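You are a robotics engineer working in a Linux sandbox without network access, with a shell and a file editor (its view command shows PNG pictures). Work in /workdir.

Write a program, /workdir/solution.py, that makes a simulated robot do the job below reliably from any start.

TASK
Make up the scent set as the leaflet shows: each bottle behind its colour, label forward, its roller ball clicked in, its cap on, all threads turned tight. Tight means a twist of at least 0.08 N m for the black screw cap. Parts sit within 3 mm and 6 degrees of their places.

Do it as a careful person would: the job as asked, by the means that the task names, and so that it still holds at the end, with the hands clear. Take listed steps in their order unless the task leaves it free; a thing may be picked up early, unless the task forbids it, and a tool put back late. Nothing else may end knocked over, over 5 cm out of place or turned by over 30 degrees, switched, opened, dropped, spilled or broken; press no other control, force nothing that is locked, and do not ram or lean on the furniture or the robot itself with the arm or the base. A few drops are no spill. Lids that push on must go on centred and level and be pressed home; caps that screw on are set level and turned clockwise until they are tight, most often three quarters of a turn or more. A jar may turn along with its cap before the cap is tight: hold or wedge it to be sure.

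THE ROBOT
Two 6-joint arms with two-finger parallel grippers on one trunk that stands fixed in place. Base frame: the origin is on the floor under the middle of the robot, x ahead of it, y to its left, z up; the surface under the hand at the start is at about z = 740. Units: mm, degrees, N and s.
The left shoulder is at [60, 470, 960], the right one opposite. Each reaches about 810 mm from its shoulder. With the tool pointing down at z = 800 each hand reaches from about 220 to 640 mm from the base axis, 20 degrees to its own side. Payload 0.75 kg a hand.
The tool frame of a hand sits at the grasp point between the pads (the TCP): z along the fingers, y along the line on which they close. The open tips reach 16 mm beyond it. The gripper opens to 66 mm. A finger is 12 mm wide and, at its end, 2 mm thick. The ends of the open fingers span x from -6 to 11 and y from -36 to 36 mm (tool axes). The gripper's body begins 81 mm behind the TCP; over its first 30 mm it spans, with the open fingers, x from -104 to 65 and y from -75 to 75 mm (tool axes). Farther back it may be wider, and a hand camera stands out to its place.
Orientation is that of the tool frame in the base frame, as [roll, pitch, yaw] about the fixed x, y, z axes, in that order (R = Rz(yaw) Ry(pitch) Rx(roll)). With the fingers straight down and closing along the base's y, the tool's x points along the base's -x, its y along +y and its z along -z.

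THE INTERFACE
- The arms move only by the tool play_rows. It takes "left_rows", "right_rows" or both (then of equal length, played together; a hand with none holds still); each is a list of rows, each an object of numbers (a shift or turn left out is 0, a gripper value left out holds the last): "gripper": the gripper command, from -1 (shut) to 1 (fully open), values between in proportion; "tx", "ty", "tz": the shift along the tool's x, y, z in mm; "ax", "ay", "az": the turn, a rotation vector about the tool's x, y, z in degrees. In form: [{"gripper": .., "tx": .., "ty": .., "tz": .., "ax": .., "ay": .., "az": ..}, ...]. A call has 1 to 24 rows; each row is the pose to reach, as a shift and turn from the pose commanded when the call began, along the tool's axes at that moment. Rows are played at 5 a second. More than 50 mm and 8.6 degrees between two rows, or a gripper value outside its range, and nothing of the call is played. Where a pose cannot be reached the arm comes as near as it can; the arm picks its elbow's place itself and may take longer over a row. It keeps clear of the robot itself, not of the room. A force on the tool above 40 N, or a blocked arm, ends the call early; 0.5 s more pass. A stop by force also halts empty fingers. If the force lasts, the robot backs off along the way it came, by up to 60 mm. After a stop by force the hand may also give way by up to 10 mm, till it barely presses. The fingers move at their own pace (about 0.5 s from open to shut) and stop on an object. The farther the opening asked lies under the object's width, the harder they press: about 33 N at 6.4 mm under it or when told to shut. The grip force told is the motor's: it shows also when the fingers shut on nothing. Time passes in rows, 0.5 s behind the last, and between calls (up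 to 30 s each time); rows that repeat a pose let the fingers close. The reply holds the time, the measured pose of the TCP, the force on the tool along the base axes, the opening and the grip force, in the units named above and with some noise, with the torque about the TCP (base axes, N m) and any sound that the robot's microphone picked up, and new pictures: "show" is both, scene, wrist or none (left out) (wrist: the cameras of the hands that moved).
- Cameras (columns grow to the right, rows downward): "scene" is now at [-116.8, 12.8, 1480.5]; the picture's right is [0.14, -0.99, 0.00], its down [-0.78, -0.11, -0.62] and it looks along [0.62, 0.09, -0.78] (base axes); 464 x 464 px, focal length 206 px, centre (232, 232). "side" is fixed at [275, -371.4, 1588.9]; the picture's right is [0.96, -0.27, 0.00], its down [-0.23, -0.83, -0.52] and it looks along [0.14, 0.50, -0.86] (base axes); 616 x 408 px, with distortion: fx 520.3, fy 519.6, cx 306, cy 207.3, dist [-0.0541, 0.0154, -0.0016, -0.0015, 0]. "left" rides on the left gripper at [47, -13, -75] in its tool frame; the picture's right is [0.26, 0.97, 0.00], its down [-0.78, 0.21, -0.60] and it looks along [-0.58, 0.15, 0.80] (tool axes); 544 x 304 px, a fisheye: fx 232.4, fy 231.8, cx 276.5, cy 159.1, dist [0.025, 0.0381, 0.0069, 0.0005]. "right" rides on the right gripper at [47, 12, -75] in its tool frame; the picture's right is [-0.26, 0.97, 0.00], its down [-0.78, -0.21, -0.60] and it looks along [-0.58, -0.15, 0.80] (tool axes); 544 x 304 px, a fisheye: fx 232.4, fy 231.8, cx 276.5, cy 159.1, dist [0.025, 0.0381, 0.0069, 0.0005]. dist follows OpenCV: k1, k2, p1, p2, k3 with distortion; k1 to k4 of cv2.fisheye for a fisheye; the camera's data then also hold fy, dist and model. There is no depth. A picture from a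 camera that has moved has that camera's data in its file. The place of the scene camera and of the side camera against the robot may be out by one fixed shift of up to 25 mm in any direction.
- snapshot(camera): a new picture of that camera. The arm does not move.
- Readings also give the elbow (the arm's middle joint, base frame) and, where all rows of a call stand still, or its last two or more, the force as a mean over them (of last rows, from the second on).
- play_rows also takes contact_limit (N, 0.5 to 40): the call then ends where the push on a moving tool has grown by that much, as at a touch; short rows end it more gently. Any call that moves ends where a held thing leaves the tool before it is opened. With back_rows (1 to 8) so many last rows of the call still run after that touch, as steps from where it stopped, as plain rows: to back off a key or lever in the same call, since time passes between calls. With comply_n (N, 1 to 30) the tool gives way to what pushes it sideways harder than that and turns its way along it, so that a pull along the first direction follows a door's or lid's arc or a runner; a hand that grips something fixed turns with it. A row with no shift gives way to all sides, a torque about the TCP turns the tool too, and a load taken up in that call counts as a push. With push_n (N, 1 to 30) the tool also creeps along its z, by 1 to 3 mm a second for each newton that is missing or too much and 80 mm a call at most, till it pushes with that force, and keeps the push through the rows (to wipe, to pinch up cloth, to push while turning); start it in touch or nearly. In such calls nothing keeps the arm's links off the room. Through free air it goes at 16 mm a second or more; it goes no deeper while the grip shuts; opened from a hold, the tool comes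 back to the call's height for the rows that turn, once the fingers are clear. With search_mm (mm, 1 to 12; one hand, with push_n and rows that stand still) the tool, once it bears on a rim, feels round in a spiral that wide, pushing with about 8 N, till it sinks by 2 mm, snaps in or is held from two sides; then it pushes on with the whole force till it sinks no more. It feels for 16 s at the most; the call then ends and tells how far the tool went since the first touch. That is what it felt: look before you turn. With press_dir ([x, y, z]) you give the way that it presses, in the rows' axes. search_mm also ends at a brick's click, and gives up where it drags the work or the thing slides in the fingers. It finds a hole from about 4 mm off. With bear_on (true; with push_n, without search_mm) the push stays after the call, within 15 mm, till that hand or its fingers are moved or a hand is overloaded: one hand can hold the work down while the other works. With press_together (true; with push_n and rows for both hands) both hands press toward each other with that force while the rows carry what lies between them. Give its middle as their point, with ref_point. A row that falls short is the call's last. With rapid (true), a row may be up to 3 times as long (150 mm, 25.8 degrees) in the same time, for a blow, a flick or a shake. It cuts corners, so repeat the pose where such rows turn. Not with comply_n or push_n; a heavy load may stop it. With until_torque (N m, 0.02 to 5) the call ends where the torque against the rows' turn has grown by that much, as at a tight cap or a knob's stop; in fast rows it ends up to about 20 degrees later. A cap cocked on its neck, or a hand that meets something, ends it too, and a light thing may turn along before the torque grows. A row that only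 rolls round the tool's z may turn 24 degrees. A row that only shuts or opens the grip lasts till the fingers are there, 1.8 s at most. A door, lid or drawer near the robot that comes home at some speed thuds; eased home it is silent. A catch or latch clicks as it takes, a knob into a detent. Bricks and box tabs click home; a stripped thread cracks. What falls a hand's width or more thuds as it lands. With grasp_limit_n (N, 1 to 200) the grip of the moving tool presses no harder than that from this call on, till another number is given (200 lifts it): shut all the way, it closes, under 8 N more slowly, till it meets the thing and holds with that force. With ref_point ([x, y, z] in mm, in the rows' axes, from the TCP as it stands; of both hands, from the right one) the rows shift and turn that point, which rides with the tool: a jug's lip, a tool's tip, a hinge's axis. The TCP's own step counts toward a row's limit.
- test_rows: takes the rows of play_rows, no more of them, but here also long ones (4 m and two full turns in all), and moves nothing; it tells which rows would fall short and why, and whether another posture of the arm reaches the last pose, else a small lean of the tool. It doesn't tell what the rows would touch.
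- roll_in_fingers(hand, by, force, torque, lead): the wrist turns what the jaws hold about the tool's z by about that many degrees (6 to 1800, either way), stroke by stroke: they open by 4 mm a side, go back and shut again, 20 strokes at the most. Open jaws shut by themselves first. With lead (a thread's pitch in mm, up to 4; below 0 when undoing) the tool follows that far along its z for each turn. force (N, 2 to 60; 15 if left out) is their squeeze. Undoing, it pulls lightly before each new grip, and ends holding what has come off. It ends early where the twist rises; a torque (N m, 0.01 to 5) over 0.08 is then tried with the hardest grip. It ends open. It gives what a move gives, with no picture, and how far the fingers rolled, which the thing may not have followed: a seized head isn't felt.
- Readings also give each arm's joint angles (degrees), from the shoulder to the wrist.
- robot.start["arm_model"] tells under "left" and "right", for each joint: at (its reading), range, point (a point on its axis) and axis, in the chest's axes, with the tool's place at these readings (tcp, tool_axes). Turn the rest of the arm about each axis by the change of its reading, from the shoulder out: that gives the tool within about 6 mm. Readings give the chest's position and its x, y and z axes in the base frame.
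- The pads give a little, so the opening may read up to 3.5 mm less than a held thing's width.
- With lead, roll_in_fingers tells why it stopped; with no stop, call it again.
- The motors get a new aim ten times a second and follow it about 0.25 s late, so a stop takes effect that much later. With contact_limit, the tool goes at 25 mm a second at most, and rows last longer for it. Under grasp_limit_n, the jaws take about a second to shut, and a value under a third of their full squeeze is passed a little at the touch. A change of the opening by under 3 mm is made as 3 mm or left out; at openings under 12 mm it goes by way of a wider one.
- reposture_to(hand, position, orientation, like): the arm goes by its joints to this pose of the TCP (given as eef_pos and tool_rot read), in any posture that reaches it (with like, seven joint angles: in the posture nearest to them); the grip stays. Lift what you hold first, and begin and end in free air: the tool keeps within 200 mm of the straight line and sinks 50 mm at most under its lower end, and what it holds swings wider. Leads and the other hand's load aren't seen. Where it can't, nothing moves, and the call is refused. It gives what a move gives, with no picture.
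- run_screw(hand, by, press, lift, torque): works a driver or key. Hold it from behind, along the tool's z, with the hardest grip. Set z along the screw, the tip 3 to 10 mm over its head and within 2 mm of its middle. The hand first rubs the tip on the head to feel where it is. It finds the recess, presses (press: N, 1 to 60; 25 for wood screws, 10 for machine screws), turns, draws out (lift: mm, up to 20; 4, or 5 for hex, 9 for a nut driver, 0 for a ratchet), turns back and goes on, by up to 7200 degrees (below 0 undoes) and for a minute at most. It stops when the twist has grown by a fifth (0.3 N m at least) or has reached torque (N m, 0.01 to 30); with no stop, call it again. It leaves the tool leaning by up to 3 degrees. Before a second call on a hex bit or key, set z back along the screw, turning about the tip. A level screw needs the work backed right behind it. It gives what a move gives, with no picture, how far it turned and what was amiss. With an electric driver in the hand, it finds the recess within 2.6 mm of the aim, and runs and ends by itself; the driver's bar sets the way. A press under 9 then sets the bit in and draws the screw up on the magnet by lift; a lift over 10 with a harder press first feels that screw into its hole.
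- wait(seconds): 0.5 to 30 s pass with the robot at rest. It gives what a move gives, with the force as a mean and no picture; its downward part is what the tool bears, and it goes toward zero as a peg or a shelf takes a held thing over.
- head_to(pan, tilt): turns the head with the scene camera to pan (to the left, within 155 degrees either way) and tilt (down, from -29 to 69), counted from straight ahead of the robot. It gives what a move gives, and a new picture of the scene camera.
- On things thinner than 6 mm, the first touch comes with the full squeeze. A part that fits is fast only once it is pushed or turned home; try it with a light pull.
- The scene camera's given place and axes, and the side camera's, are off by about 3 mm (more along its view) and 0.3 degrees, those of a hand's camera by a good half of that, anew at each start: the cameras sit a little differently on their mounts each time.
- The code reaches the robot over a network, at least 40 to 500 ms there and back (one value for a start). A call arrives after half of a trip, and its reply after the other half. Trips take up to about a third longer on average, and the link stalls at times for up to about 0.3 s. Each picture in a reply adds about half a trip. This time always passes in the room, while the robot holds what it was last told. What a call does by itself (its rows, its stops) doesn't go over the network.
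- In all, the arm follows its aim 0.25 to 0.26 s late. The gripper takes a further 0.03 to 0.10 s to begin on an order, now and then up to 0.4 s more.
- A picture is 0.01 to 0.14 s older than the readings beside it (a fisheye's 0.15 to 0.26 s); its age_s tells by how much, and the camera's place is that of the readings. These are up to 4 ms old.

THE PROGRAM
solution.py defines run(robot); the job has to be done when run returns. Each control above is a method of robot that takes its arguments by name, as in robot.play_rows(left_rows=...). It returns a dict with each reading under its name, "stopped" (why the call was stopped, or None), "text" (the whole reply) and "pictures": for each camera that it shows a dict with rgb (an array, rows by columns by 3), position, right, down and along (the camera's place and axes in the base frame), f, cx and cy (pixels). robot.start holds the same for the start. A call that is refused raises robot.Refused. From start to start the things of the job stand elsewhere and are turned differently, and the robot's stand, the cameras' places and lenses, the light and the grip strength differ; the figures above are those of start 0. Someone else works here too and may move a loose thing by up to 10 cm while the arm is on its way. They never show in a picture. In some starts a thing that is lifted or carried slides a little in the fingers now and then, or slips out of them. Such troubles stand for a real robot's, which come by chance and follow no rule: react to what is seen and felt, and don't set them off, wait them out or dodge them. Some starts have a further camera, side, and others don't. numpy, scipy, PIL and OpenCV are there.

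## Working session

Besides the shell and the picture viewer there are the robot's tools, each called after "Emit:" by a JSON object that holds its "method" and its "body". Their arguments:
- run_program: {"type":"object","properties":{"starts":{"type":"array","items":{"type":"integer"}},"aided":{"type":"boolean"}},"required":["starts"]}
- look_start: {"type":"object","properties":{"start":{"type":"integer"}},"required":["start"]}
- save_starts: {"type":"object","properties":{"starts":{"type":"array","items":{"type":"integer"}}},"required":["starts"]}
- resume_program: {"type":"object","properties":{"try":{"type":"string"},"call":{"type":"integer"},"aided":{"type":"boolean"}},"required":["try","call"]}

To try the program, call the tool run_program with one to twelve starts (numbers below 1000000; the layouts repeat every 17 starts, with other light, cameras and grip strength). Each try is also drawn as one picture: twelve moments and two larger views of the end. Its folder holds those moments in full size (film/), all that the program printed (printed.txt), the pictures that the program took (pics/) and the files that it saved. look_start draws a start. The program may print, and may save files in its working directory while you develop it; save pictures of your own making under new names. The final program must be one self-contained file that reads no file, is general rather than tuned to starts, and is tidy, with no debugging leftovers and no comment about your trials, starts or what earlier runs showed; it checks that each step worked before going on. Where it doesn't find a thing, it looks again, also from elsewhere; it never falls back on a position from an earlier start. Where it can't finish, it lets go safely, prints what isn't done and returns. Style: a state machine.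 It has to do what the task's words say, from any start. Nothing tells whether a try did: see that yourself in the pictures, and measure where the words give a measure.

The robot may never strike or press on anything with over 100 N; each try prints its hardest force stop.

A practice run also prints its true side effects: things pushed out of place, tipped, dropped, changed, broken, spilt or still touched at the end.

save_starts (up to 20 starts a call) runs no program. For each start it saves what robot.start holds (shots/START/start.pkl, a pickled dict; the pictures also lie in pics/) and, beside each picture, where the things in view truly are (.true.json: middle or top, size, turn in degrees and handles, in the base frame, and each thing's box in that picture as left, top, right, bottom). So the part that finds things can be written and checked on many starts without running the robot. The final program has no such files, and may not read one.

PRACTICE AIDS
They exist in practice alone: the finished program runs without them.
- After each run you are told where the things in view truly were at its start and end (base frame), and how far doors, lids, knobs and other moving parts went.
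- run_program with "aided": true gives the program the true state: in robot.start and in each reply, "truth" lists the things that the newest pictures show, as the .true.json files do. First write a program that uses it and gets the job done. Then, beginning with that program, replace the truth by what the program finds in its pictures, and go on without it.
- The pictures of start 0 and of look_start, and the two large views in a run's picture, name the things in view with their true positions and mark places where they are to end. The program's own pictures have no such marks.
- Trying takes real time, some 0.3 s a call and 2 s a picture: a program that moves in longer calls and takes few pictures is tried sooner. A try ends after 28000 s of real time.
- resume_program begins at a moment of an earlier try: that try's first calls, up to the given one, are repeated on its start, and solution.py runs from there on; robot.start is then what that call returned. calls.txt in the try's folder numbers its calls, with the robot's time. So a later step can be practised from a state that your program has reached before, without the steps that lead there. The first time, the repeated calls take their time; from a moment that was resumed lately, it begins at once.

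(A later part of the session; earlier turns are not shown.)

```bash
cd /workdir; cat parts/65_hand.py parts/40_shapes.py
```

```text
# ---------------------------------------------------------------- handling

def likeliest_opening(misses):
    """How far off its believed place an opening is most likely to be met, given the offsets at which it was missed."""
    x, y = np.meshgrid(*[np.arange(-5, 5.1, 0.25)] * 2)
    belief = (1 + (x * x + y * y) / 4) ** -3
    for miss in misses:
        belief *= 1 - 0.9 * np.exp(-(np.hypot(x - miss[0], y - miss[1]) / 0.9) ** 4)
    best = np.argmax(cv2.GaussianBlur(belief, (0, 0), 3))
    return np.array([x.flat[best], y.flat[best], 0])


class Hand:
    """An arm with its camera and with the part that it holds."""

    def __init__(self, arm, planner):
        self.arm, self.planner, self.bench = arm, planner, planner.bench
        self.held, self.in_hand, self.held_width = None, None, 0.0  # the part, its pose in the tool's axes and the opening
        self.misses = []  # where the held part has met the rim of its place
        self.parked = False

    def look(self):
        return View(self.arm.robot.snapshot(camera=self.arm.side)["pictures"][self.arm.side], self.arm)

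    def go(self, path, opening=None, learn=True):
        """Follows a joint path."""
        self.parked = False
        self.arm.follow(path, opening, learn=learn)
        if self.held and not self.holds():
            raise Trouble(f"the {self.held.kind.name} has slipped in the fingers")

    def move(self, goal, step=40.0, opening=None):
        self.go(self.arm.line(goal, step), opening)

    def travel(self, goal, opening=None):
        """Goes to a pose, over whatever stands in between."""
        if not self.arm.in_step:
            self.back_away()
            self.arm.get_in_step()
        body = hand_points(max(self.arm.width, opening or 0))
        if self.held:
            body = np.vstack([body] + self.held.kind.shape.corners(self.in_hand))
        up, across, down = self.planner.route(self.arm, goal, body, 25.0 if self.held else 42.0)
        if up:
            self.go(up)
        self.go(across, opening)
        if down:
            self.move(goal)

    def park(self):
        if not self.parked:
            self.travel(parking(self.arm))
            self.parked = True

    def view_of(self, point, distance, heading, lean=0.0):
        """A view of a point from about this far beyond the fingers; None if the arm cannot get there."""
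        goal = self.planner.viewpoint(self.arm, point, np.array([-0.15 * distance, 0, distance]), heading, lean)
        if goal is None:
            return None
        self.travel(goal, None if self.held else Arm.FULL_OPENING)
        return self.look()

    def heading_to(self, point):
        return heading_of(point - self.arm.shoulder)

    # holding

    @property
    def load(self):
        """The pose of the held part."""
        return self.arm.T @ self.in_hand

    @property
    def lean(self):
        return angle_between(self.arm.T[:3, 2], -Z)

    def holds(self):
        """Whether the fingers are as far apart as when they took the part."""
        return abs(self.arm.width - self.held_width) < 4

    def hold_by_top(self):
        """Allows for the held part having slid down until the fingers caught its thin top end."""
        kind = self.held.kind
        self.in_hand, self.held_width = backed(self.in_hand, 0.75 * (kind.height - kind.pinches[0])), self.arm.width

    def close_on(self, tool, width, clearance, height=2.5):
        """Comes down along the tool's axis, centring the fingers before they pass the thing's top, and shuts them."""
        arm = self.arm
        self.move(backed(tool, clearance), step=15)
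        arm.settle(backed(tool, clearance), PINCH, within=2.0, height=5.0)
        self.move(tool, step=9)
        arm.settle(tool, PINCH, within=1.2, height=height, tries=12)
        arm.rest(0)
        if not width - 6 < arm.width < width + 2.5:
            raise Trouble(f"the fingers closed to {arm.width:.0f} mm on a thing of {width:.0f} mm")

    def take(self, part, grip):
        """Grips a part that has just been seen."""
        kind = part.kind
        self.close_on(part.T @ grip, 2 * kind.radius, kind.height - kind.pinches[0] + 10, 1.5 if kind is ROLLER else 2.5)
        in_hand = inverse(self.arm.T) @ part.T
        self.held, self.held_width, self.misses = part, self.arm.width, []
        self.in_hand = shifted(in_hand, -Y * apply(in_hand, apply(grip, PINCH))[1])

    def see_held(self, view):
        """Measures how the part sits between the fingers, where it may have slid or swivelled."""
        shape, sights = self.held.kind.shape.outlined_by("any"), [(view.in_hand(), view.free)]
        T, score = shape.fit(self.in_hand, sights, [1.5, 0.4, 0.7, 1, 2, 1.5], (4, 2, 2), PINCH)
        down, kept = -self.arm.T[2, :3], score
        changes = [(3, 0), (6, 0)] * (self.held.kind is not ROLLER) + [(0, -10), (0, 10)] * bool(self.misses)
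        for slide, swivel in changes if score < 0.75 else ():
            guess = nudged(pose(PINCH), np.r_[slide * down, Y * swivel]) @ pose(-PINCH) @ self.in_hand
            other, agreement = shape.fit(guess, sights, [1.0, 0.4, 0.7 + slide / 3, 1, 2 + abs(swivel) / 2, 1.5], (8, 4, 2, 2), PINCH)
            if agreement > max(score, kept + 0.2, 0.75):
                T, score = other, agreement
        print("  held", round(kept, 2), round(score, 2), twist_between(self.in_hand, T))
        self.in_hand = T

    def release(self):
        """Opens the fingers a little and backs away. A held part keeps the pose in which it was left."""
        arm = self.arm
        if self.held:
            self.held.T, self.held = self.load, None
        if arm.opening < FINGER_GAP:
            arm.rest()
            arm.rest(arm.width + 2 * FINGER_GAP + 2)
        self.back_away()

    def back_away(self):
        arm = self.arm
        for goal in (backed(arm.T, HOVER), shifted(arm.T, Z * 35)):
            if arm.within_range(arm.refine(goal, arm.q), slack=8) is not None:
                return self.move(goal, step=15)

    # putting in place

    def tool_for(self, target):
        """The tool pose that puts the held part at the target; a round part keeps the turn about its axis that it has."""
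        if self.held.kind.round:
            target = pose(target[:3, 3], rot(np.cross(self.load[:3, 2], target[:3, 2]) / RAD) @ self.load[:3, :3])
        return target @ inverse(self.in_hand)

    def height_over(self, target):
        return self.load[2, 3] - target[2, 3]

    def sink(self, depth, rows=4):
        """Goes down by the shoulder alone, so that a part which meets a rim stays where it is."""
        self.go(list(np.linspace(self.arm.q, self.arm.dipped(self.arm.q, depth), rows + 1)[1:]), learn=False)

    def dip(self, target, depth, within):
        """Centres the held part a little over the target, and sinks it to a depth under it. Returns the height reached."""
        arm = self.arm

        def above():
            return arm.forward(arm.dipped(arm.line(self.tool_for(target))[-1], -5))

        self.move(above(), step=6)
        self.see_held(self.look())
        arm.settle(above(), self.in_hand[:3, 3], within, height=2.0)
        self.sink(self.height_over(target) + depth)
        return self.height_over(target)

    def put_in(self, rim):
        """Dips the held part until it passes the rim of its place. Tells whether it did.

        The camera is unsure only of the part's distance. Each touch on the rim gives its height, and so that distance.
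        """
        kind = self.held.kind
        for _ in range(4):
            height = self.dip(shifted(rim, likeliest_opening(self.misses)), kind.drop + 3, 0.8 if kind.round else 1.0)
            print("  dipped", self.load[:3, 3] - rim[:3, 3], self.arm.push, round(self.lean))
            if height < -kind.drop / 2:
                return True
            ray = unit(self.in_hand[:3, 3] - self.arm.eye[:3, 3])
            self.in_hand = shifted(self.in_hand, ray * np.clip(height, -3, 3) / -(self.arm.T[2, :3] @ ray))
            self.misses.append(self.load[:3, 3] - rim[:3, 3])
        return False

    def put_over(self, rim):
        """Lowers the held cap over the roller ball, which guides it onto the neck once it is let go. Tells whether it got there."""
        over_ball = shifted(self.tool_for(rim), Z * 20)
        self.move(over_ball, step=10)
        self.see_held(self.look())
        self.arm.settle(shifted(self.tool_for(rim), Z * 20), self.in_hand[:3, 3], within=1.2, height=3.0)
        self.go(self.arm.line(shifted(self.tool_for(rim), Z * 3), 4), learn=False)
        print("  lowered", self.load[:3, 3] - rim[:3, 3], self.arm.push, round(self.lean))
        return self.height_over(rim) < 7.5

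    def touch(self, tool):
        """Sets the nearly shut fingers down at this pose, where their ends cup a ball."""
        self.move(backed(tool, 5), step=10, opening=4.0)
        self.arm.settle(self.arm.forward(self.arm.dipped(self.arm.line(tool)[-1], -5)), TIPS, within=1.0, height=2.0)
        self.sink(self.arm.p[2] - tool[2, 3])

    def press(self):
        """Presses straight down, harder by steps, until something snaps or gives, or the force is all that is allowed."""
        arm, start = self.arm, apply(self.arm.T, TIPS)
        self.sink(3, rows=1)
        for more in (6, 6, 5, 4, 3, 3, 2):
            print("  press", apply(arm.T, TIPS) - start, arm.push, arm.width, arm.sounds)
            if "snap" in arm.sounds or arm.push > 33 or norm(apply(arm.T, TIPS) - start) > 6:
                break
            arm.shift_command(arm.bias_for(-Z * more, self.load[:3, 3] if self.held else start))

    def screw(self):
        """Turns the held cap clockwise under a light push, for one stroke of the wrist. Tells whether it came tight."""
        arm = self.arm

        def room():
            return STROKE / 2 - arm.clockwise @ arm.q

        self.sink(3, rows=1)
        while room() > 15 and not arm.shift_command(arm.clockwise * room(), until_torque=0.1):
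            twists = [0.0]
            while room() > -10 and (len(twists) < 5 or max(twists[-3:]) > 0.65 * TIGHT):
                arm.shift_command(arm.clockwise * 3)
                twists.append(arm.twist)
                print("  twist", room(), twists[-1], arm.width)
                if np.mean(sorted(twists)[-2:]) > TIGHT:
                    return True
        return False

    def wind_back(self):
        self.arm.shift_command(-self.arm.clockwise * (STROKE / 2 + self.arm.clockwise @ self.arm.q), pace=23.0)

    def drag(self, grip, path):
        """Slides the block, which the fingers hold by a wall, along places (x, y, yaw)."""
        arm, poses = self.arm, self.bench.survey.poses
        metric, effort, index = np.array([1, 1, 60 * RAD]), 4.0, 0  # a turn counts as the way that the block's weight goes
        tilt = turn_of(poses["block"][:3, :3] @ rot(-Z * heading_of(poses["block"][:3, 0])))
        held = inverse(arm.T) @ poses["block"]

        def place():
            block = arm.T @ held
            return np.r_[block[:2, 3], path[index][2] + wrap(heading_of(block[:3, 0]) - path[index][2])]

        try:
            for _ in range(3 * len(path)):
                now = place()
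                while index < len(path) - 1 and norm((path[index] - now) * metric) < 18:
                    index += 1
                step = (path[index] - now) * metric
                if norm(step) < 12 or effort > 20 or arm.width < 15:
                    break
                way, block, site = unit(step), arm.T @ held, apply(inverse(held), PINCH)
                goal = now + way * min(norm(step), 25) / metric
                goal = pose([*goal[:2], 0], rot(tilt * (1 - index / len(path))) @ rot(Z * goal[2]))
                pinch = np.r_[apply(goal, site)[:2], max(apply(block, site)[2] - 1.5, TABLE_Z + BLOCK_HEIGHT + site[2] + 0.5)]
                pull = effort * way * min(1, norm(step) / 20)
                path_of_arm = arm.line(shifted(goal @ grip, pinch - apply(goal @ grip, PINCH)), 8)
                arm.follow(path_of_arm, bias=arm.bias_for([*pull[:2], 0], block[:3, 3], Z * pull[2] * 0.06), learn=False)
                gone = (place() - now) * metric @ way
                effort = max(0.0, effort + np.clip((min(norm(step), 25) - gone) / 8, -3, 2))
                view = self.look()
                seen, score = BLOCK.fit(arm.T @ held, [(view, view.free)], [2, 2, 2, 4, 4, 3], (10, 5, 2, 2), apply(arm.T, PINCH))
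                print("  drag", index, len(path), place(), block[2, 3], gone, effort, score, turn_of(arm.T @ inverse(seen @ grip)))
                if score > 0.6:
                    held = inverse(arm.T) @ seen
        finally:
            poses["block"] = arm.T @ held


# ---------------------------------------------------------------- the shapes of things

def box(length, width, bottom, top):
    return np.array([[x * length / 2, y * width / 2, z] for x in (-1, 1) for y in (-1, 1) for z in (bottom, top)])


def rounded_box(width, height, radius):
    ways = unit([way for way in itertools.product((0, 1, 2), repeat=3) if max(way) == 2])
    core = box(width - 2 * radius, width - 2 * radius, radius, height - radius)
    return np.vstack([corner + radius * ways * np.sign(corner - core.mean(0)) for corner in core])


def taper(*sections):
    return np.array([[x, y, z] for z, xs, ys in sections for x in xs for y in ys], float)


def ring(radius, z, count=24):
    angles = np.arange(count) * 2 * np.pi / count
    return np.c_[radius * np.cos(angles), radius * np.sin(angles), np.full(count, z)]


def turned(*profile):
    """The corners of a round body, from (radius, height) pairs."""
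    return np.vstack([ring(radius, z) for radius, z in profile])


def rectangle(centre, a, b, spacing=3.0, corner=2.0):
    """Points along a rectangle with the half sides a and b, short of its corners, with tangents and outward ways."""
    points, tangents, outward = [], [], []
    for along, across in ((a, b), (a, -b), (b, a), (b, -a)):
        half = norm(along) - corner
        for t in np.linspace(-half, half, max(2, round(2 * half / spacing) + 1)):
            points.append(centre + across + unit(along) * t)
            tangents.append(unit(along))
            outward.append(unit(across))
    return np.array(points), np.array(tangents), np.array(outward)


def circle(radius, z, count=24):
    outward = ring(1, 0, count)
    return ring(radius, z, count), np.cross(Z, outward), outward


class Shape:
    """Convex bodies and flat markings, each with the cue that ends at its outline."""

    def __init__(self, bodies, markings=()):
        self.bodies = bodies  # (corners, cue)
        self.markings = markings  # (points, tangents, outward ways, cue, the normal of their face)

    def corners(self, T):
        return [apply(T, corners) for corners, _ in self.bodies]

    def outlined_by(self, cue):
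        return Shape([(corners, old and cue) for corners, old in self.bodies], self.markings)

    def edges(self, T, eye, spacing):
        """The visible edges as (points, normals, cue)."""
        bodies, edges = self.corners(T), []
        for corners, (_, cue) in zip(bodies, self.bodies):
            if cue:
                points, normals = silhouette(corners, eye, spacing)
                keep = np.ones(len(points), bool)
                for other in bodies:
                    if other is not corners:
                        keep &= ~covered_by(other, eye, points, 0.3)
                edges.append((points[keep], normals[keep], cue))
        for points, tangents, outward, cue, face in self.markings:
            points = apply(T, points)
            keep = unit(eye - points) @ (T[:3, :3] @ face) > 0.25
            normals = unit(np.cross(points - eye, tangents @ T[:3, :3].T))
            normals *= np.sign(np.sum(normals * (outward @ T[:3, :3].T), axis=1, keepdims=True))
            edges.append((points[keep], normals[keep], cue))
        return [edge for edge in edges if len(edge[0])]

    def measure(self, view, T, reach, free, spacing=None, sunk=0.0):
        """The edge points that were found, their normals and offsets, and how many were in sight.

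        sunk is how much of the shape's foot is hidden in a hole.
        """
        spacing = spacing or 2.5 * norm(T[:3, 3] - view.eye) / view.focal[0]
        points, normals, offsets, in_sight = [np.empty((0, 3))], [np.empty((0, 3))], [np.empty(0)], 0
        for P, N, cue in self.edges(T, view.eye, spacing):
            offset, visible, found = view.find_edges(P, N, cue, reach, free)
            shown = (P - T[:3, 3]) @ T[:3, 2] > (sunk - 0.3 if sunk else -np.inf)
            found &= shown
            points.append(P[found])
            normals.append(N[found])
            offsets.append(offset[found])
            in_sight += int(np.sum(visible & shown | found))
        return np.vstack(points), np.vstack(normals), np.concatenate(offsets), in_sight

    def fit(self, T, sights, spread, reaches=(8, 4, 2, 2), about=None, sunk=0.0):
        """Fits the pose to the sights, each a view and its free pixels; spread is how far off T may be.

        Returns the pose and the share of the edges in sight that agree with it.
        """
        pivot = pose(T[:3, 3] if about is None else about)
        prior, change, now = np.diag(np.square(np.maximum(spread, 0.01))), np.zeros(6), T
        for reach in reaches:
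            rows, offsets, in_sight = [], [], 0
            for view, free in sights:
                points, normals, offset, count = self.measure(view, now, reach, free, sunk=sunk)
                rows.append(twist_rows(view, points, normals, pivot[:3, 3] + change[:3]))
                offsets.append(offset)
                in_sight += count
            rows, offsets = np.vstack(rows), np.concatenate(offsets)
            step, _ = robust_step(rows, offsets, reach / 4, prior, change)
            change += step
            now = nudged(pivot, change) @ inverse(pivot) @ T
        return now, np.sum(np.abs(offsets - rows @ step) < 1.2) / max(in_sight, 16)


class Solid:
    """A box with rounded upright edges, as a thing to keep clear of. Its origin lies on its z axis."""

    def __init__(self, T, length, width, bottom, top, corner=0.0):
        self.back, self.corner = inverse(T @ pose(Z * (bottom + top) / 2)), corner
        self.half = np.array([length / 2 - corner, width / 2 - corner, (top - bottom) / 2])
        self.centre, self.radius = inverse(self.back)[:3, 3], norm([length, width, top - bottom]) / 2

    def distance(self, points):
        d = np.abs(apply(self.back, points)) - self.half
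        side = np.linalg.norm(np.maximum(d[..., :2], 0), axis=-1) + np.minimum(d[..., :2].max(-1), 0) - self.corner
        return np.hypot(np.maximum(side, 0), np.maximum(d[..., 2], 0)) + np.minimum(np.maximum(side, d[..., 2]), 0)


FINGER = [taper((16, (-1.5, 8.5), (0, 2)), (-35, (-19.4, 18.9), (4.8, 23.6))),  # tool axes; y from the tip's inner face
          taper((-35, (-19.4, 18.9), (4.8, 23.6)), (-43, (-23, 25), (5.5, 27)), (-66, (-31, 29), (7, 28)))]

COLOURS = ("pink", "green", "purple", "orange")  # along the block, as the leaflet shows
STEPS = ("standing it in its pocket", "clicking its roller ball in", "screwing its cap tight")
TIGHT = 0.22  # the wrist's twist in N m that leaves, beyond its own friction, well over the 0.08 N m that is asked for
TABLE_Z = 740.0
WORKPLACE = (265.0, -25.0)  # where both hands reach all of the block's pockets

BOARD_DEPTH, BOARD_LENGTH, BOARD_HEIGHT = 190.0, 600.0, 12.0
BOARD = Shape([(box(BOARD_DEPTH, BOARD_LENGTH, -BOARD_HEIGHT, 0), "blue")])  # origin on its top; x away from the robot
RACK_ON_BOARD, RACK_LENGTH, RACK_WIDTH, RACK_HEIGHT = pose([0, -180, 0]), 174.0, 30.0, 11.0

BLOCK_LENGTH, BLOCK_WIDTH, BLOCK_HEIGHT, POCKET_DEPTH = 232.0, 72.0, 34.0, 24.0
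POCKETS = {colour: np.array([(i - 1.5) * 55, 9, 0]) for i, colour in enumerate(COLOURS)}
PATCHES = {colour: np.array([(i - 1.5) * 55, -22.2, 0]) for i, colour in enumerate(COLOURS)}
BLOCK = Shape([(box(BLOCK_LENGTH, BLOCK_WIDTH, -BLOCK_HEIGHT, 0), None)],  # origin on its top; its front is -y
              [(*rectangle(POCKETS[c], X * 15.05, Y * 15.05), "shade", Z) for c in COLOURS]
              + [(*rectangle(PATCHES[c], X * 15.4, Y * 7.05, corner=4), c, Z) for c in COLOURS]
              + [(*rectangle(np.zeros(3), X * BLOCK_LENGTH / 2, Y * BLOCK_WIDTH / 2, 8), "white", Z)])


@dataclass(eq=False)
class Kind:
    """One kind of part. Its origin is the middle of its foot and its z points up its axis."""

    name: str
    shape: Shape
    cue: str
    count: int
    height: float
    radius: float
    aliases: list  # the changes of pose that leave its outline as it is
    pinches: tuple  # the heights at which the fingers may take it, the best first
    steepest: int  # how far the tool may lean from its axis while it is put in place
    level: float  # how far its place lies above the pocket's floor
    depth: float  # how far above its place it meets the rim that it has to pass
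    drop: float  # how far it sinks without force once it has passed that rim
    overhead: float  # how far above its place it is held for a look at that place
    hidden: float  # how much of its foot is out of sight in its place

    @property
    def round(self):
        return len(self.aliases) < 4


NECK_TOP, SHOULDER, PLUG = 75.0, 62.0, 8.0


def bottle(colour):
    shape = Shape([(rounded_box(28, SHOULDER, 3), "like " + colour),  # its label is on the -y face
                   (turned((8.5, SHOULDER), (8.5, 74.5), (8, NECK_TOP)), "like " + colour)],
                  [(*circle(5.9, NECK_TOP), "shade", Z)])
    return Kind(f"{colour} bottle", shape, colour, count=1, height=NECK_TOP, radius=14.0,
                aliases=[upright(np.zeros(3), yaw) for yaw in (0, 90, 180, 270)],
                pinches=(46.0,), steepest=36, level=0.0, depth=POCKET_DEPTH, drop=7.0, overhead=46.0, hidden=40.0)


BOTTLES = {colour: bottle(colour) for colour in COLOURS}
ROLLER = Kind("roller ball", Shape([(turned((4.2, 0), (5.55, 1.6), (5.55, PLUG)), "plain"),
                                    (turned((8, PLUG), (8, 17.6), (5, 21)), "plain"),
                                    (turned((4.6, 21), (3.5, 22.6), (2, 23.6), (0.1, 24)), None)]),
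              "white", count=4, height=24.0, radius=8.0, aliases=[pose()],
              pinches=(14.0, 15.0, 16.0), steepest=48, level=NECK_TOP - PLUG, depth=PLUG, drop=6.6, overhead=40.0, hidden=PLUG)
CAP = Kind("cap", Shape([(turned((12.9, 0), (12.9, 31.8), (11.7, 33)), "black")]),
           "black", count=4, height=33.0, radius=12.7, aliases=[pose(), pose(Z * 33, rot(Y * 180))],
           pinches=(18.0,), steepest=24, level=NECK_TOP - 12.5, depth=12.5, drop=5.0, overhead=54.0, hidden=0.0)
LABEL_POINTS = np.array([[x, -14, z] for x in np.linspace(-8, 8, 5) for z in np.linspace(33, 53, 6)])
BARE_POINTS = np.array([[x, -14, z] for x in np.linspace(-8, 8, 5) for z in (18, 21, 24)])
MOUTH_POINTS = np.vstack([ring(2.5, 0, 8), ring(5.5, 0, 16), ring(11.2, 0, 24)])  # first the opening, then its rim
```

```bash
cd /workdir; cat parts/10_geometry.py parts/20_arm.py
```

```text
import copy
import itertools
import re
from collections import Counter, namedtuple
from dataclasses import dataclass

import cv2
import numpy as np
from scipy.linalg import block_diag
from scipy.spatial.transform import Rotation

# ---------------------------------------------------------------- geometry (mm and degrees)

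X, Y, Z = np.eye(3)
RAD = np.pi / 180


def unit(v):
    v = np.asarray(v, float)
    return v / np.maximum(np.linalg.norm(v, axis=-1, keepdims=True), 1e-9)


def norm(v):
    return float(np.linalg.norm(v))


def wrap(angle):
    return (angle + 180) % 360 - 180


def rot(vector):
    """The rotation matrix of a rotation vector."""
    return cv2.Rodrigues(np.asarray(vector, float) * RAD)[0]


def turn_of(R):
    """The rotation vector of a rotation matrix."""
    return Rotation.from_matrix(R[:3, :3]).as_rotvec(degrees=True)


def angle_between(a, b):
    return float(np.degrees(np.arccos(np.clip(unit(a) @ unit(b), -1, 1))))


def heading_of(v):
    return float(np.degrees(np.arctan2(v[1], v[0])))


def direction(heading):
    return np.array([np.cos(heading * RAD), np.sin(heading * RAD), 0])


def pose(p=(0, 0, 0), R=np.eye(3)):
    T = np.eye(4)
    T[:3, :3], T[:3, 3] = R[:3, :3], p
    return T


def inverse(T):
    return pose(-T[:3, :3].T @ T[:3, 3], T[:3, :3].T)


def apply(T, points):
    return np.asarray(points, float) @ T[:3, :3].T + T[:3, 3]


def shifted(T, shift):
    return pose(T[:3, 3] + shift, T)


def spun(T, angle):
    """T turned about its own z."""
    return T @ pose(R=rot(Z * angle))


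def backed(T, distance):
    """T drawn back along its own z."""
    return T @ pose(-Z * distance)


def nudged(T, twist):
    """T shifted by twist[:3] and turned about its own origin by twist[3:], along the outer axes."""
    return pose(T[:3, 3] + twist[:3], rot(twist[3:]) @ T[:3, :3])


def twist_between(A, B):
    """The twist that nudges A into B."""
    return np.r_[B[:3, 3] - A[:3, 3], turn_of(B[:3, :3] @ A[:3, :3].T)]


def upright(p, yaw=0.0):
    return pose(p, rot(Z * yaw))


def tool_down(p, heading, lean=0.0):
    """A tool pose whose camera faces the heading; lean swings the fingers forward from straight down."""
    return pose(p, rot(Z * heading) @ rot(-Y * lean) @ np.diag([-1.0, 1, -1]))


def ramp(value, low, high):
    """0 at low, 1 at high, in proportion between them."""
    return np.clip((value - low) / (high - low), 0, 1)


class Trouble(Exception):
    """A step did not work out."""


# ---------------------------------------------------------------- the arms

class Arm:
    """One arm. Its joints are springs with dry friction, so the command is led ahead of each joint's aim.

    Poses and joint angles are true ones: the readings plus the offsets that the Survey finds.
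    """

    JOINTS = [0, 1, 3, 4, 5, 6]
    STIFFNESS = np.array([65, 240, 230, 15, 40, 10]) * RAD  # N m per degree
    FRICTION = np.array([0.12, 0.9, 0.28, 0.18, 0.25, 0.15])  # how far a sliding joint trails its command, in degrees
    SCATTER = np.array([0.08, 0.22, 0.3, 0.14, 0.2, 0.18])  # of where it comes to rest
    LIMITS = np.array([[-100, 120], [-60, 67], [33, 165], [-120, 120], [20, 120], [-170, 170]])
    FULL_OPENING = 66.0

    def __init__(self, robot, side):
        self.robot, self.side = robot, side
        self.sign = 1 if side == "left" else -1
        start = robot.start
        model = start["arm_model"][side]
        chest = pose(start["chest position"], np.array(start["chest axes"]).T)
        self._zero = np.array(model["at"])[self.JOINTS]
        self._points = apply(chest, np.array(model["point"])[self.JOINTS])
        self._axes = unit(np.array(model["axis"])[self.JOINTS] @ chest[:3, :3].T)
        self._tool = chest @ pose(model["tcp"], Rotation.from_matrix(np.array(model["tool_axes"]).T).as_matrix())
        self.shoulder = self._points[1]
        self.clockwise = np.eye(6)[5] * np.sign(self._axes[5] @ self._tool[:3, 2])  # a degree of roll, seen from the wrist
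        self._points[5], self._axes[5] = self._tool[:3, 3], self._tool[:3, 2] * self.clockwise[5]
        self.offsets, self.sounds = np.zeros(6), ""
        self.read(start)
        self.mount = inverse(self._read_pose) @ camera_pose(start["pictures"][side])
        self.eye = self.mount.copy()
        self.balance = white_balance(start["pictures"][side])
        self.command, self.in_step = self.reading.copy(), True  # in step: the robot's own command is known to be this one
        self.sag, self.friction = np.zeros(6), self.FRICTION.copy()  # a joint rests at its command - sag -+ friction
        self._own_sag = self.sag.copy()  # as last found in step and in free air
        self._doubt = np.array([np.diag([1.0, (0.25 * friction) ** 2]) for friction in self.FRICTION])
        self.opening = self.FULL_OPENING

    # kinematics

    def chain(self, q):
        """The tool pose at these joint angles, with each joint's point and axis."""
        R, p = np.eye(3), np.zeros(3)
        points, axes = np.empty((6, 3)), np.empty((6, 3))
        for i, (point, axis) in enumerate(zip(self._points, self._axes)):
            points[i], axes[i] = R @ point + p, R @ axis
            R = R @ rot(axis * (q[i] - self._zero[i]))
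            p = points[i] - R @ point
        return pose(p, R) @ self._tool, points, axes

    def forward(self, q):
        return self.chain(q)[0]

    def jacobian(self, q, at=None):
        """The twist of the tool, about the TCP or the point given, for one degree of each joint."""
        T, points, axes = self.chain(q)
        return np.r_[np.cross(axes, (T[:3, 3] if at is None else at) - points).T * RAD, axes.T]

    def refine(self, T, q):
        """The joint angles near q that give the pose T, or None."""
        q = np.array(q, float)
        for _ in range(25):
            now, points, axes = self.chain(q)
            error = twist_between(now, T)
            if norm(error) < 0.01:
                return q
            J = np.r_[np.cross(axes, now[:3, 3] - points).T * RAD, axes.T]
            step = np.linalg.solve(J.T @ J + 1e-3 * np.eye(6), J.T @ error)
            q += step * min(1, 20 / max(np.abs(step).max(), 1e-9))
        return None

    def solve(self, T):
        """The elbow-up joint angles for T, well inside the joints' ranges, or None."""
        wrist = T[:3, 3] - T[:3, 2] * norm(self._tool[:3, 3] - self._points[4]) - self.shoulder
        upper, fore = norm(self._points[2] - self._points[1]), norm(self._points[4] - self._points[2])
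        span = norm(wrist)
        if not 120 < span < upper + fore - 8:
            return None
        crook = np.degrees(np.arccos(300 / upper))
        bend = np.degrees(np.arccos((span ** 2 - upper ** 2 - fore ** 2) / (2 * upper * fore)))
        rise = np.degrees(np.arccos((span ** 2 + upper ** 2 - fore ** 2) / (2 * span * upper)))
        q = np.array([-self.sign * heading_of(wrist), angle_between(wrist, Z) - rise - crook, bend + crook, 0, 0, 0])
        _, _, axes = self.chain(q)
        along, across = -self.sign * axes[3], axes[4]
        q[3] = self.sign * np.degrees(np.arctan2(-T[:3, 2] @ across, T[:3, 2] @ np.cross(across, along)))
        q[4] = angle_between(along, T[:3, 2])
        now, _, axes = self.chain(q)
        q[5] = wrap(turn_of(T[:3, :3] @ now[:3, :3].T) @ axes[5])
        return self.within_range(self.refine(T, q))

    def within_range(self, q, slack=0.0):
        """These joint angles, or None if one of them is out of its range by more than the slack."""
        fits = q is not None and np.all((q > self.LIMITS[:, 0] - slack) & (q < self.LIMITS[:, 1] + slack))
        return q if fits else None

    # readings

    def read(self, reply):
        key = self.side + "_"
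        turn = Rotation.from_euler("xyz", reply[key + "tool_rot"], degrees=True).as_matrix()
        self._read_pose = pose(reply[key + "eef_pos"], turn)
        self.reading = self.joints_for(self._read_pose, np.array(reply[key + "joint angles"])[self.JOINTS])
        self.width = reply[key + "width"]
        self.push = reply[key + "wrist_force"][2]  # how hard the tool presses down
        self.twist = float(-turn[:, 2] @ reply[key + "wrist_torque"])  # how hard it turns clockwise
        self.sounds += str(reply.get("heard") or "")

    def joints_for(self, read_pose, near):
        q = self.refine(read_pose, near)
        return np.array(near, float) if q is None else q

    @property
    def q(self):
        return self.reading + self.offsets

    @property
    def T(self):
        return self.forward(self.q)

    @property
    def p(self):
        return self.T[:3, 3]

    def bias_for(self, force, at, torque=(0, 0, 0)):
        """How far the command has to lead the joints for the tool to exert this force at a point, and this torque."""
        return self.jacobian(self.q, at).T @ np.r_[np.asarray(force) / RAD / 1000, torque] / self.STIFFNESS

    # motion

    def play(self, commands, opening=None, **options):
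        """Sends joint commands as rows. Tells whether all were played, which only a stop that was asked for may prevent."""
        if opening is not None:
            self.opening = float(np.clip(opening, 0, self.FULL_OPENING))
        for first in range(0, len(commands), 24):
            part = commands[first:first + 24]
            back = inverse(self.forward(self.command))
            rows = []
            for command in part:
                step = back @ self.forward(command)
                values = np.r_[step[:3, 3], turn_of(step)].round(4).tolist()
                rows.append(dict(zip(("tx", "ty", "tz", "ax", "ay", "az"), values)))
                if opening is not None:
                    rows[-1]["gripper"] = 2 * self.opening / self.FULL_OPENING - 1
            reply = self.robot.play_rows(**{self.side + "_rows": rows}, **options)
            self.read(reply)
            self.command = np.array(part[-1])
            if reply["stopped"] or "out of reach" in reply["text"]:
                self.command, self.sag, self.in_step = self.reading.copy(), self._own_sag.copy(), bool(reply["stopped"])
                if "until_torque" in options and not re.search("force on the tool|left the tool|None", str(reply["stopped"])):
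                    return False
                raise Trouble(f"the {self.side} arm fell short: {reply['stopped'] or 'out of reach'}")
        return True

    def get_in_step(self):
        """Commands the present pose outright, since rows are only steps from the last command. For free air."""
        command = self.reading + self._own_sag
        T, like = self.forward(command), np.insert(command, 2, 0).tolist()
        angles = Rotation.from_matrix(T[:3, :3]).as_euler("xyz", degrees=True).tolist()
        self.read(self.robot.reposture_to(hand=self.side, position=T[:3, 3].tolist(), orientation=angles, like=like))
        self.command, self.sag, self.in_step = command, self._own_sag.copy(), True

    def follow(self, path, opening=None, bias=0.0, learn=True):
        """Takes the joints along a path of joint angles, leading each by its friction and by a bias."""
        start = at = self.q
        way, commands = np.zeros(6), []
        for q in np.array(path):
            moving = np.abs(q - at) > 0.02
            way, at = np.where(moving, np.sign(q - at), way), np.where(moving, q, at)
            commands.append(at - self.offsets + self.sag + way * self.friction + bias)
        commands = self._in_short_rows(commands)
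        self.play(commands + commands[-1:], opening)
        if learn:
            self._learn_friction(way, norm(self.q - start))

    def shift_command(self, change, pace=8.0, **options):
        """Changes the joints' commands by so many degrees a row, whatever strain they are under. Tells whether it got there."""
        count = int(np.abs(change).max() / pace) + 1
        commands = list(np.linspace(self.command, self.command + change, count + 1)[1:])
        return self.play(commands + commands[-1:], **options)

    def _in_short_rows(self, commands):
        rows, last = [], self.command
        for command in commands:
            step = twist_between(self.forward(last), self.forward(command))
            count = int(max(norm(step[:3]) / 47, norm(step[3:]) / 8.2, abs(command[5] - last[5]) / 8.2)) + 1
            rows += [last + (command - last) * (i + 1) / count for i in range(count)]
            last = command
        return rows

    def _learn_friction(self, way, travelled):
        """A Kalman step on each joint's sag and friction, which change with the posture."""
        for joint, doubt in enumerate(self._doubt):
            doubt += np.diag([1.0, 0.2 * self.FRICTION[joint]]) ** 2 * (0.015 * travelled + 0.15 * self.SCATTER[joint]) ** 2
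            row = np.array([1.0, way[joint]])
            noise = self.SCATTER[joint] + (way[joint] == 0) * 3 * self.FRICTION[joint]
            gain = doubt @ row / (row @ doubt @ row + noise ** 2)
            surprise = self.command[joint] - self.reading[joint] - self.sag[joint] - way[joint] * self.friction[joint]
            self.in_step &= bool(max(abs(surprise) - (way[joint] == 0) * self.FRICTION[joint], abs(self.sag[joint])) < 2.2)
            self.sag[joint] += gain[0] * surprise
            self.friction[joint] += gain[1] * surprise
            doubt -= np.outer(gain, row @ doubt)
        if self.in_step and travelled > 10:
            self._own_sag = np.clip(self.sag, -1.3, 1.3)

    def line(self, goal, step=40.0, start=None):
        """The joint path of a straight move."""
        q = self.q if start is None else start
        T = self.forward(q)
        twist = twist_between(T, goal)
        count = int(max(norm(twist[:3]) / step, norm(twist[3:]) / 7.5)) + 1
        path = []
        for i in range(count):
            q = self.within_range(self.refine(nudged(T, twist * (i + 1) / count), q), slack=9)
            if q is None:
                raise Trouble(f"the {self.side} arm cannot make a straight move")
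            path.append(q)
        return path

    def sweep(self, start, end, step=42.0):
        """The joint path from one posture to another that sags nowhere below its lower end."""
        fine = np.linspace(start, end, 61)
        poses = [self.forward(q) for q in fine]
        path, last, floor = [], poses[0], min(poses[0][2, 3], poses[-1][2, 3])
        for q, T, after in zip(fine[1:], poses[1:], poses[2:] + [None]):
            ahead = None if after is None else twist_between(last, after)
            if ahead is None or norm(ahead[:3]) > step or norm(ahead[3:]) > 7.8:
                raised = self.refine(shifted(T, Z * (floor - T[2, 3])), q) if T[2, 3] < floor - 1 else None
                path.append(q if raised is None else raised)
                last = T
        return path

    def settle(self, goal, point, within, height, tries=8):
        """Brings a point of the tool to where the goal pose puts it, moving as few joints as will do.

        A joint sticks and then jumps, so a small change is made with a run-up, and as often as it takes to come out right.
        """
        scale = np.array([within, within, height, 1.8, 1.8, 1.5])
        weight = np.array([4, 4, 1, 1, 1, 1])
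        aim = apply(goal, point)
        for attempt in range(tries + 1):
            q, now = self.q, apply(self.T, point)
            error = np.r_[aim - now, twist_between(self.T, goal)[3:]] / scale
            if max(norm(error[:2]), abs(error[2]), norm(error[3:5]), abs(error[5])) < 1:
                return True
            J = self.jacobian(q, now) / scale[:, None]
            for joints in ([4], [0], [0, 4], [0, 1, 4], [0, 1, 2, 4], [0, 1, 2, 3, 4, 5]):
                change = np.zeros(6)
                change[joints] = np.linalg.lstsq(J[:, joints] * weight[:, None], error * weight, rcond=None)[0]
                left = error - J @ change
                if norm(left[:2]) < 0.5 and np.abs(left).max() < 0.8:
                    break
            change *= np.abs(change) > 0.4 * self.SCATTER
            run_up = np.where(np.abs(change) < 1.5 * self.SCATTER, np.sign(change) * 2 * self.SCATTER, 0)
            if attempt < tries:
                self.follow([q - run_up] * 2 + [q + change] if run_up.any() else [q + change])
        return False

    def dipped(self, q, depth):
        """The posture that lies this much lower by the shoulder alone, which leaves the other joints undisturbed."""
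        return q - np.eye(6)[1] * depth / self.jacobian(q)[2, 1]

    def rest(self, opening=None):
        """Takes the strain out of the joints where they stand, and moves the fingers."""
        self.follow([self.q], opening, learn=False)
```

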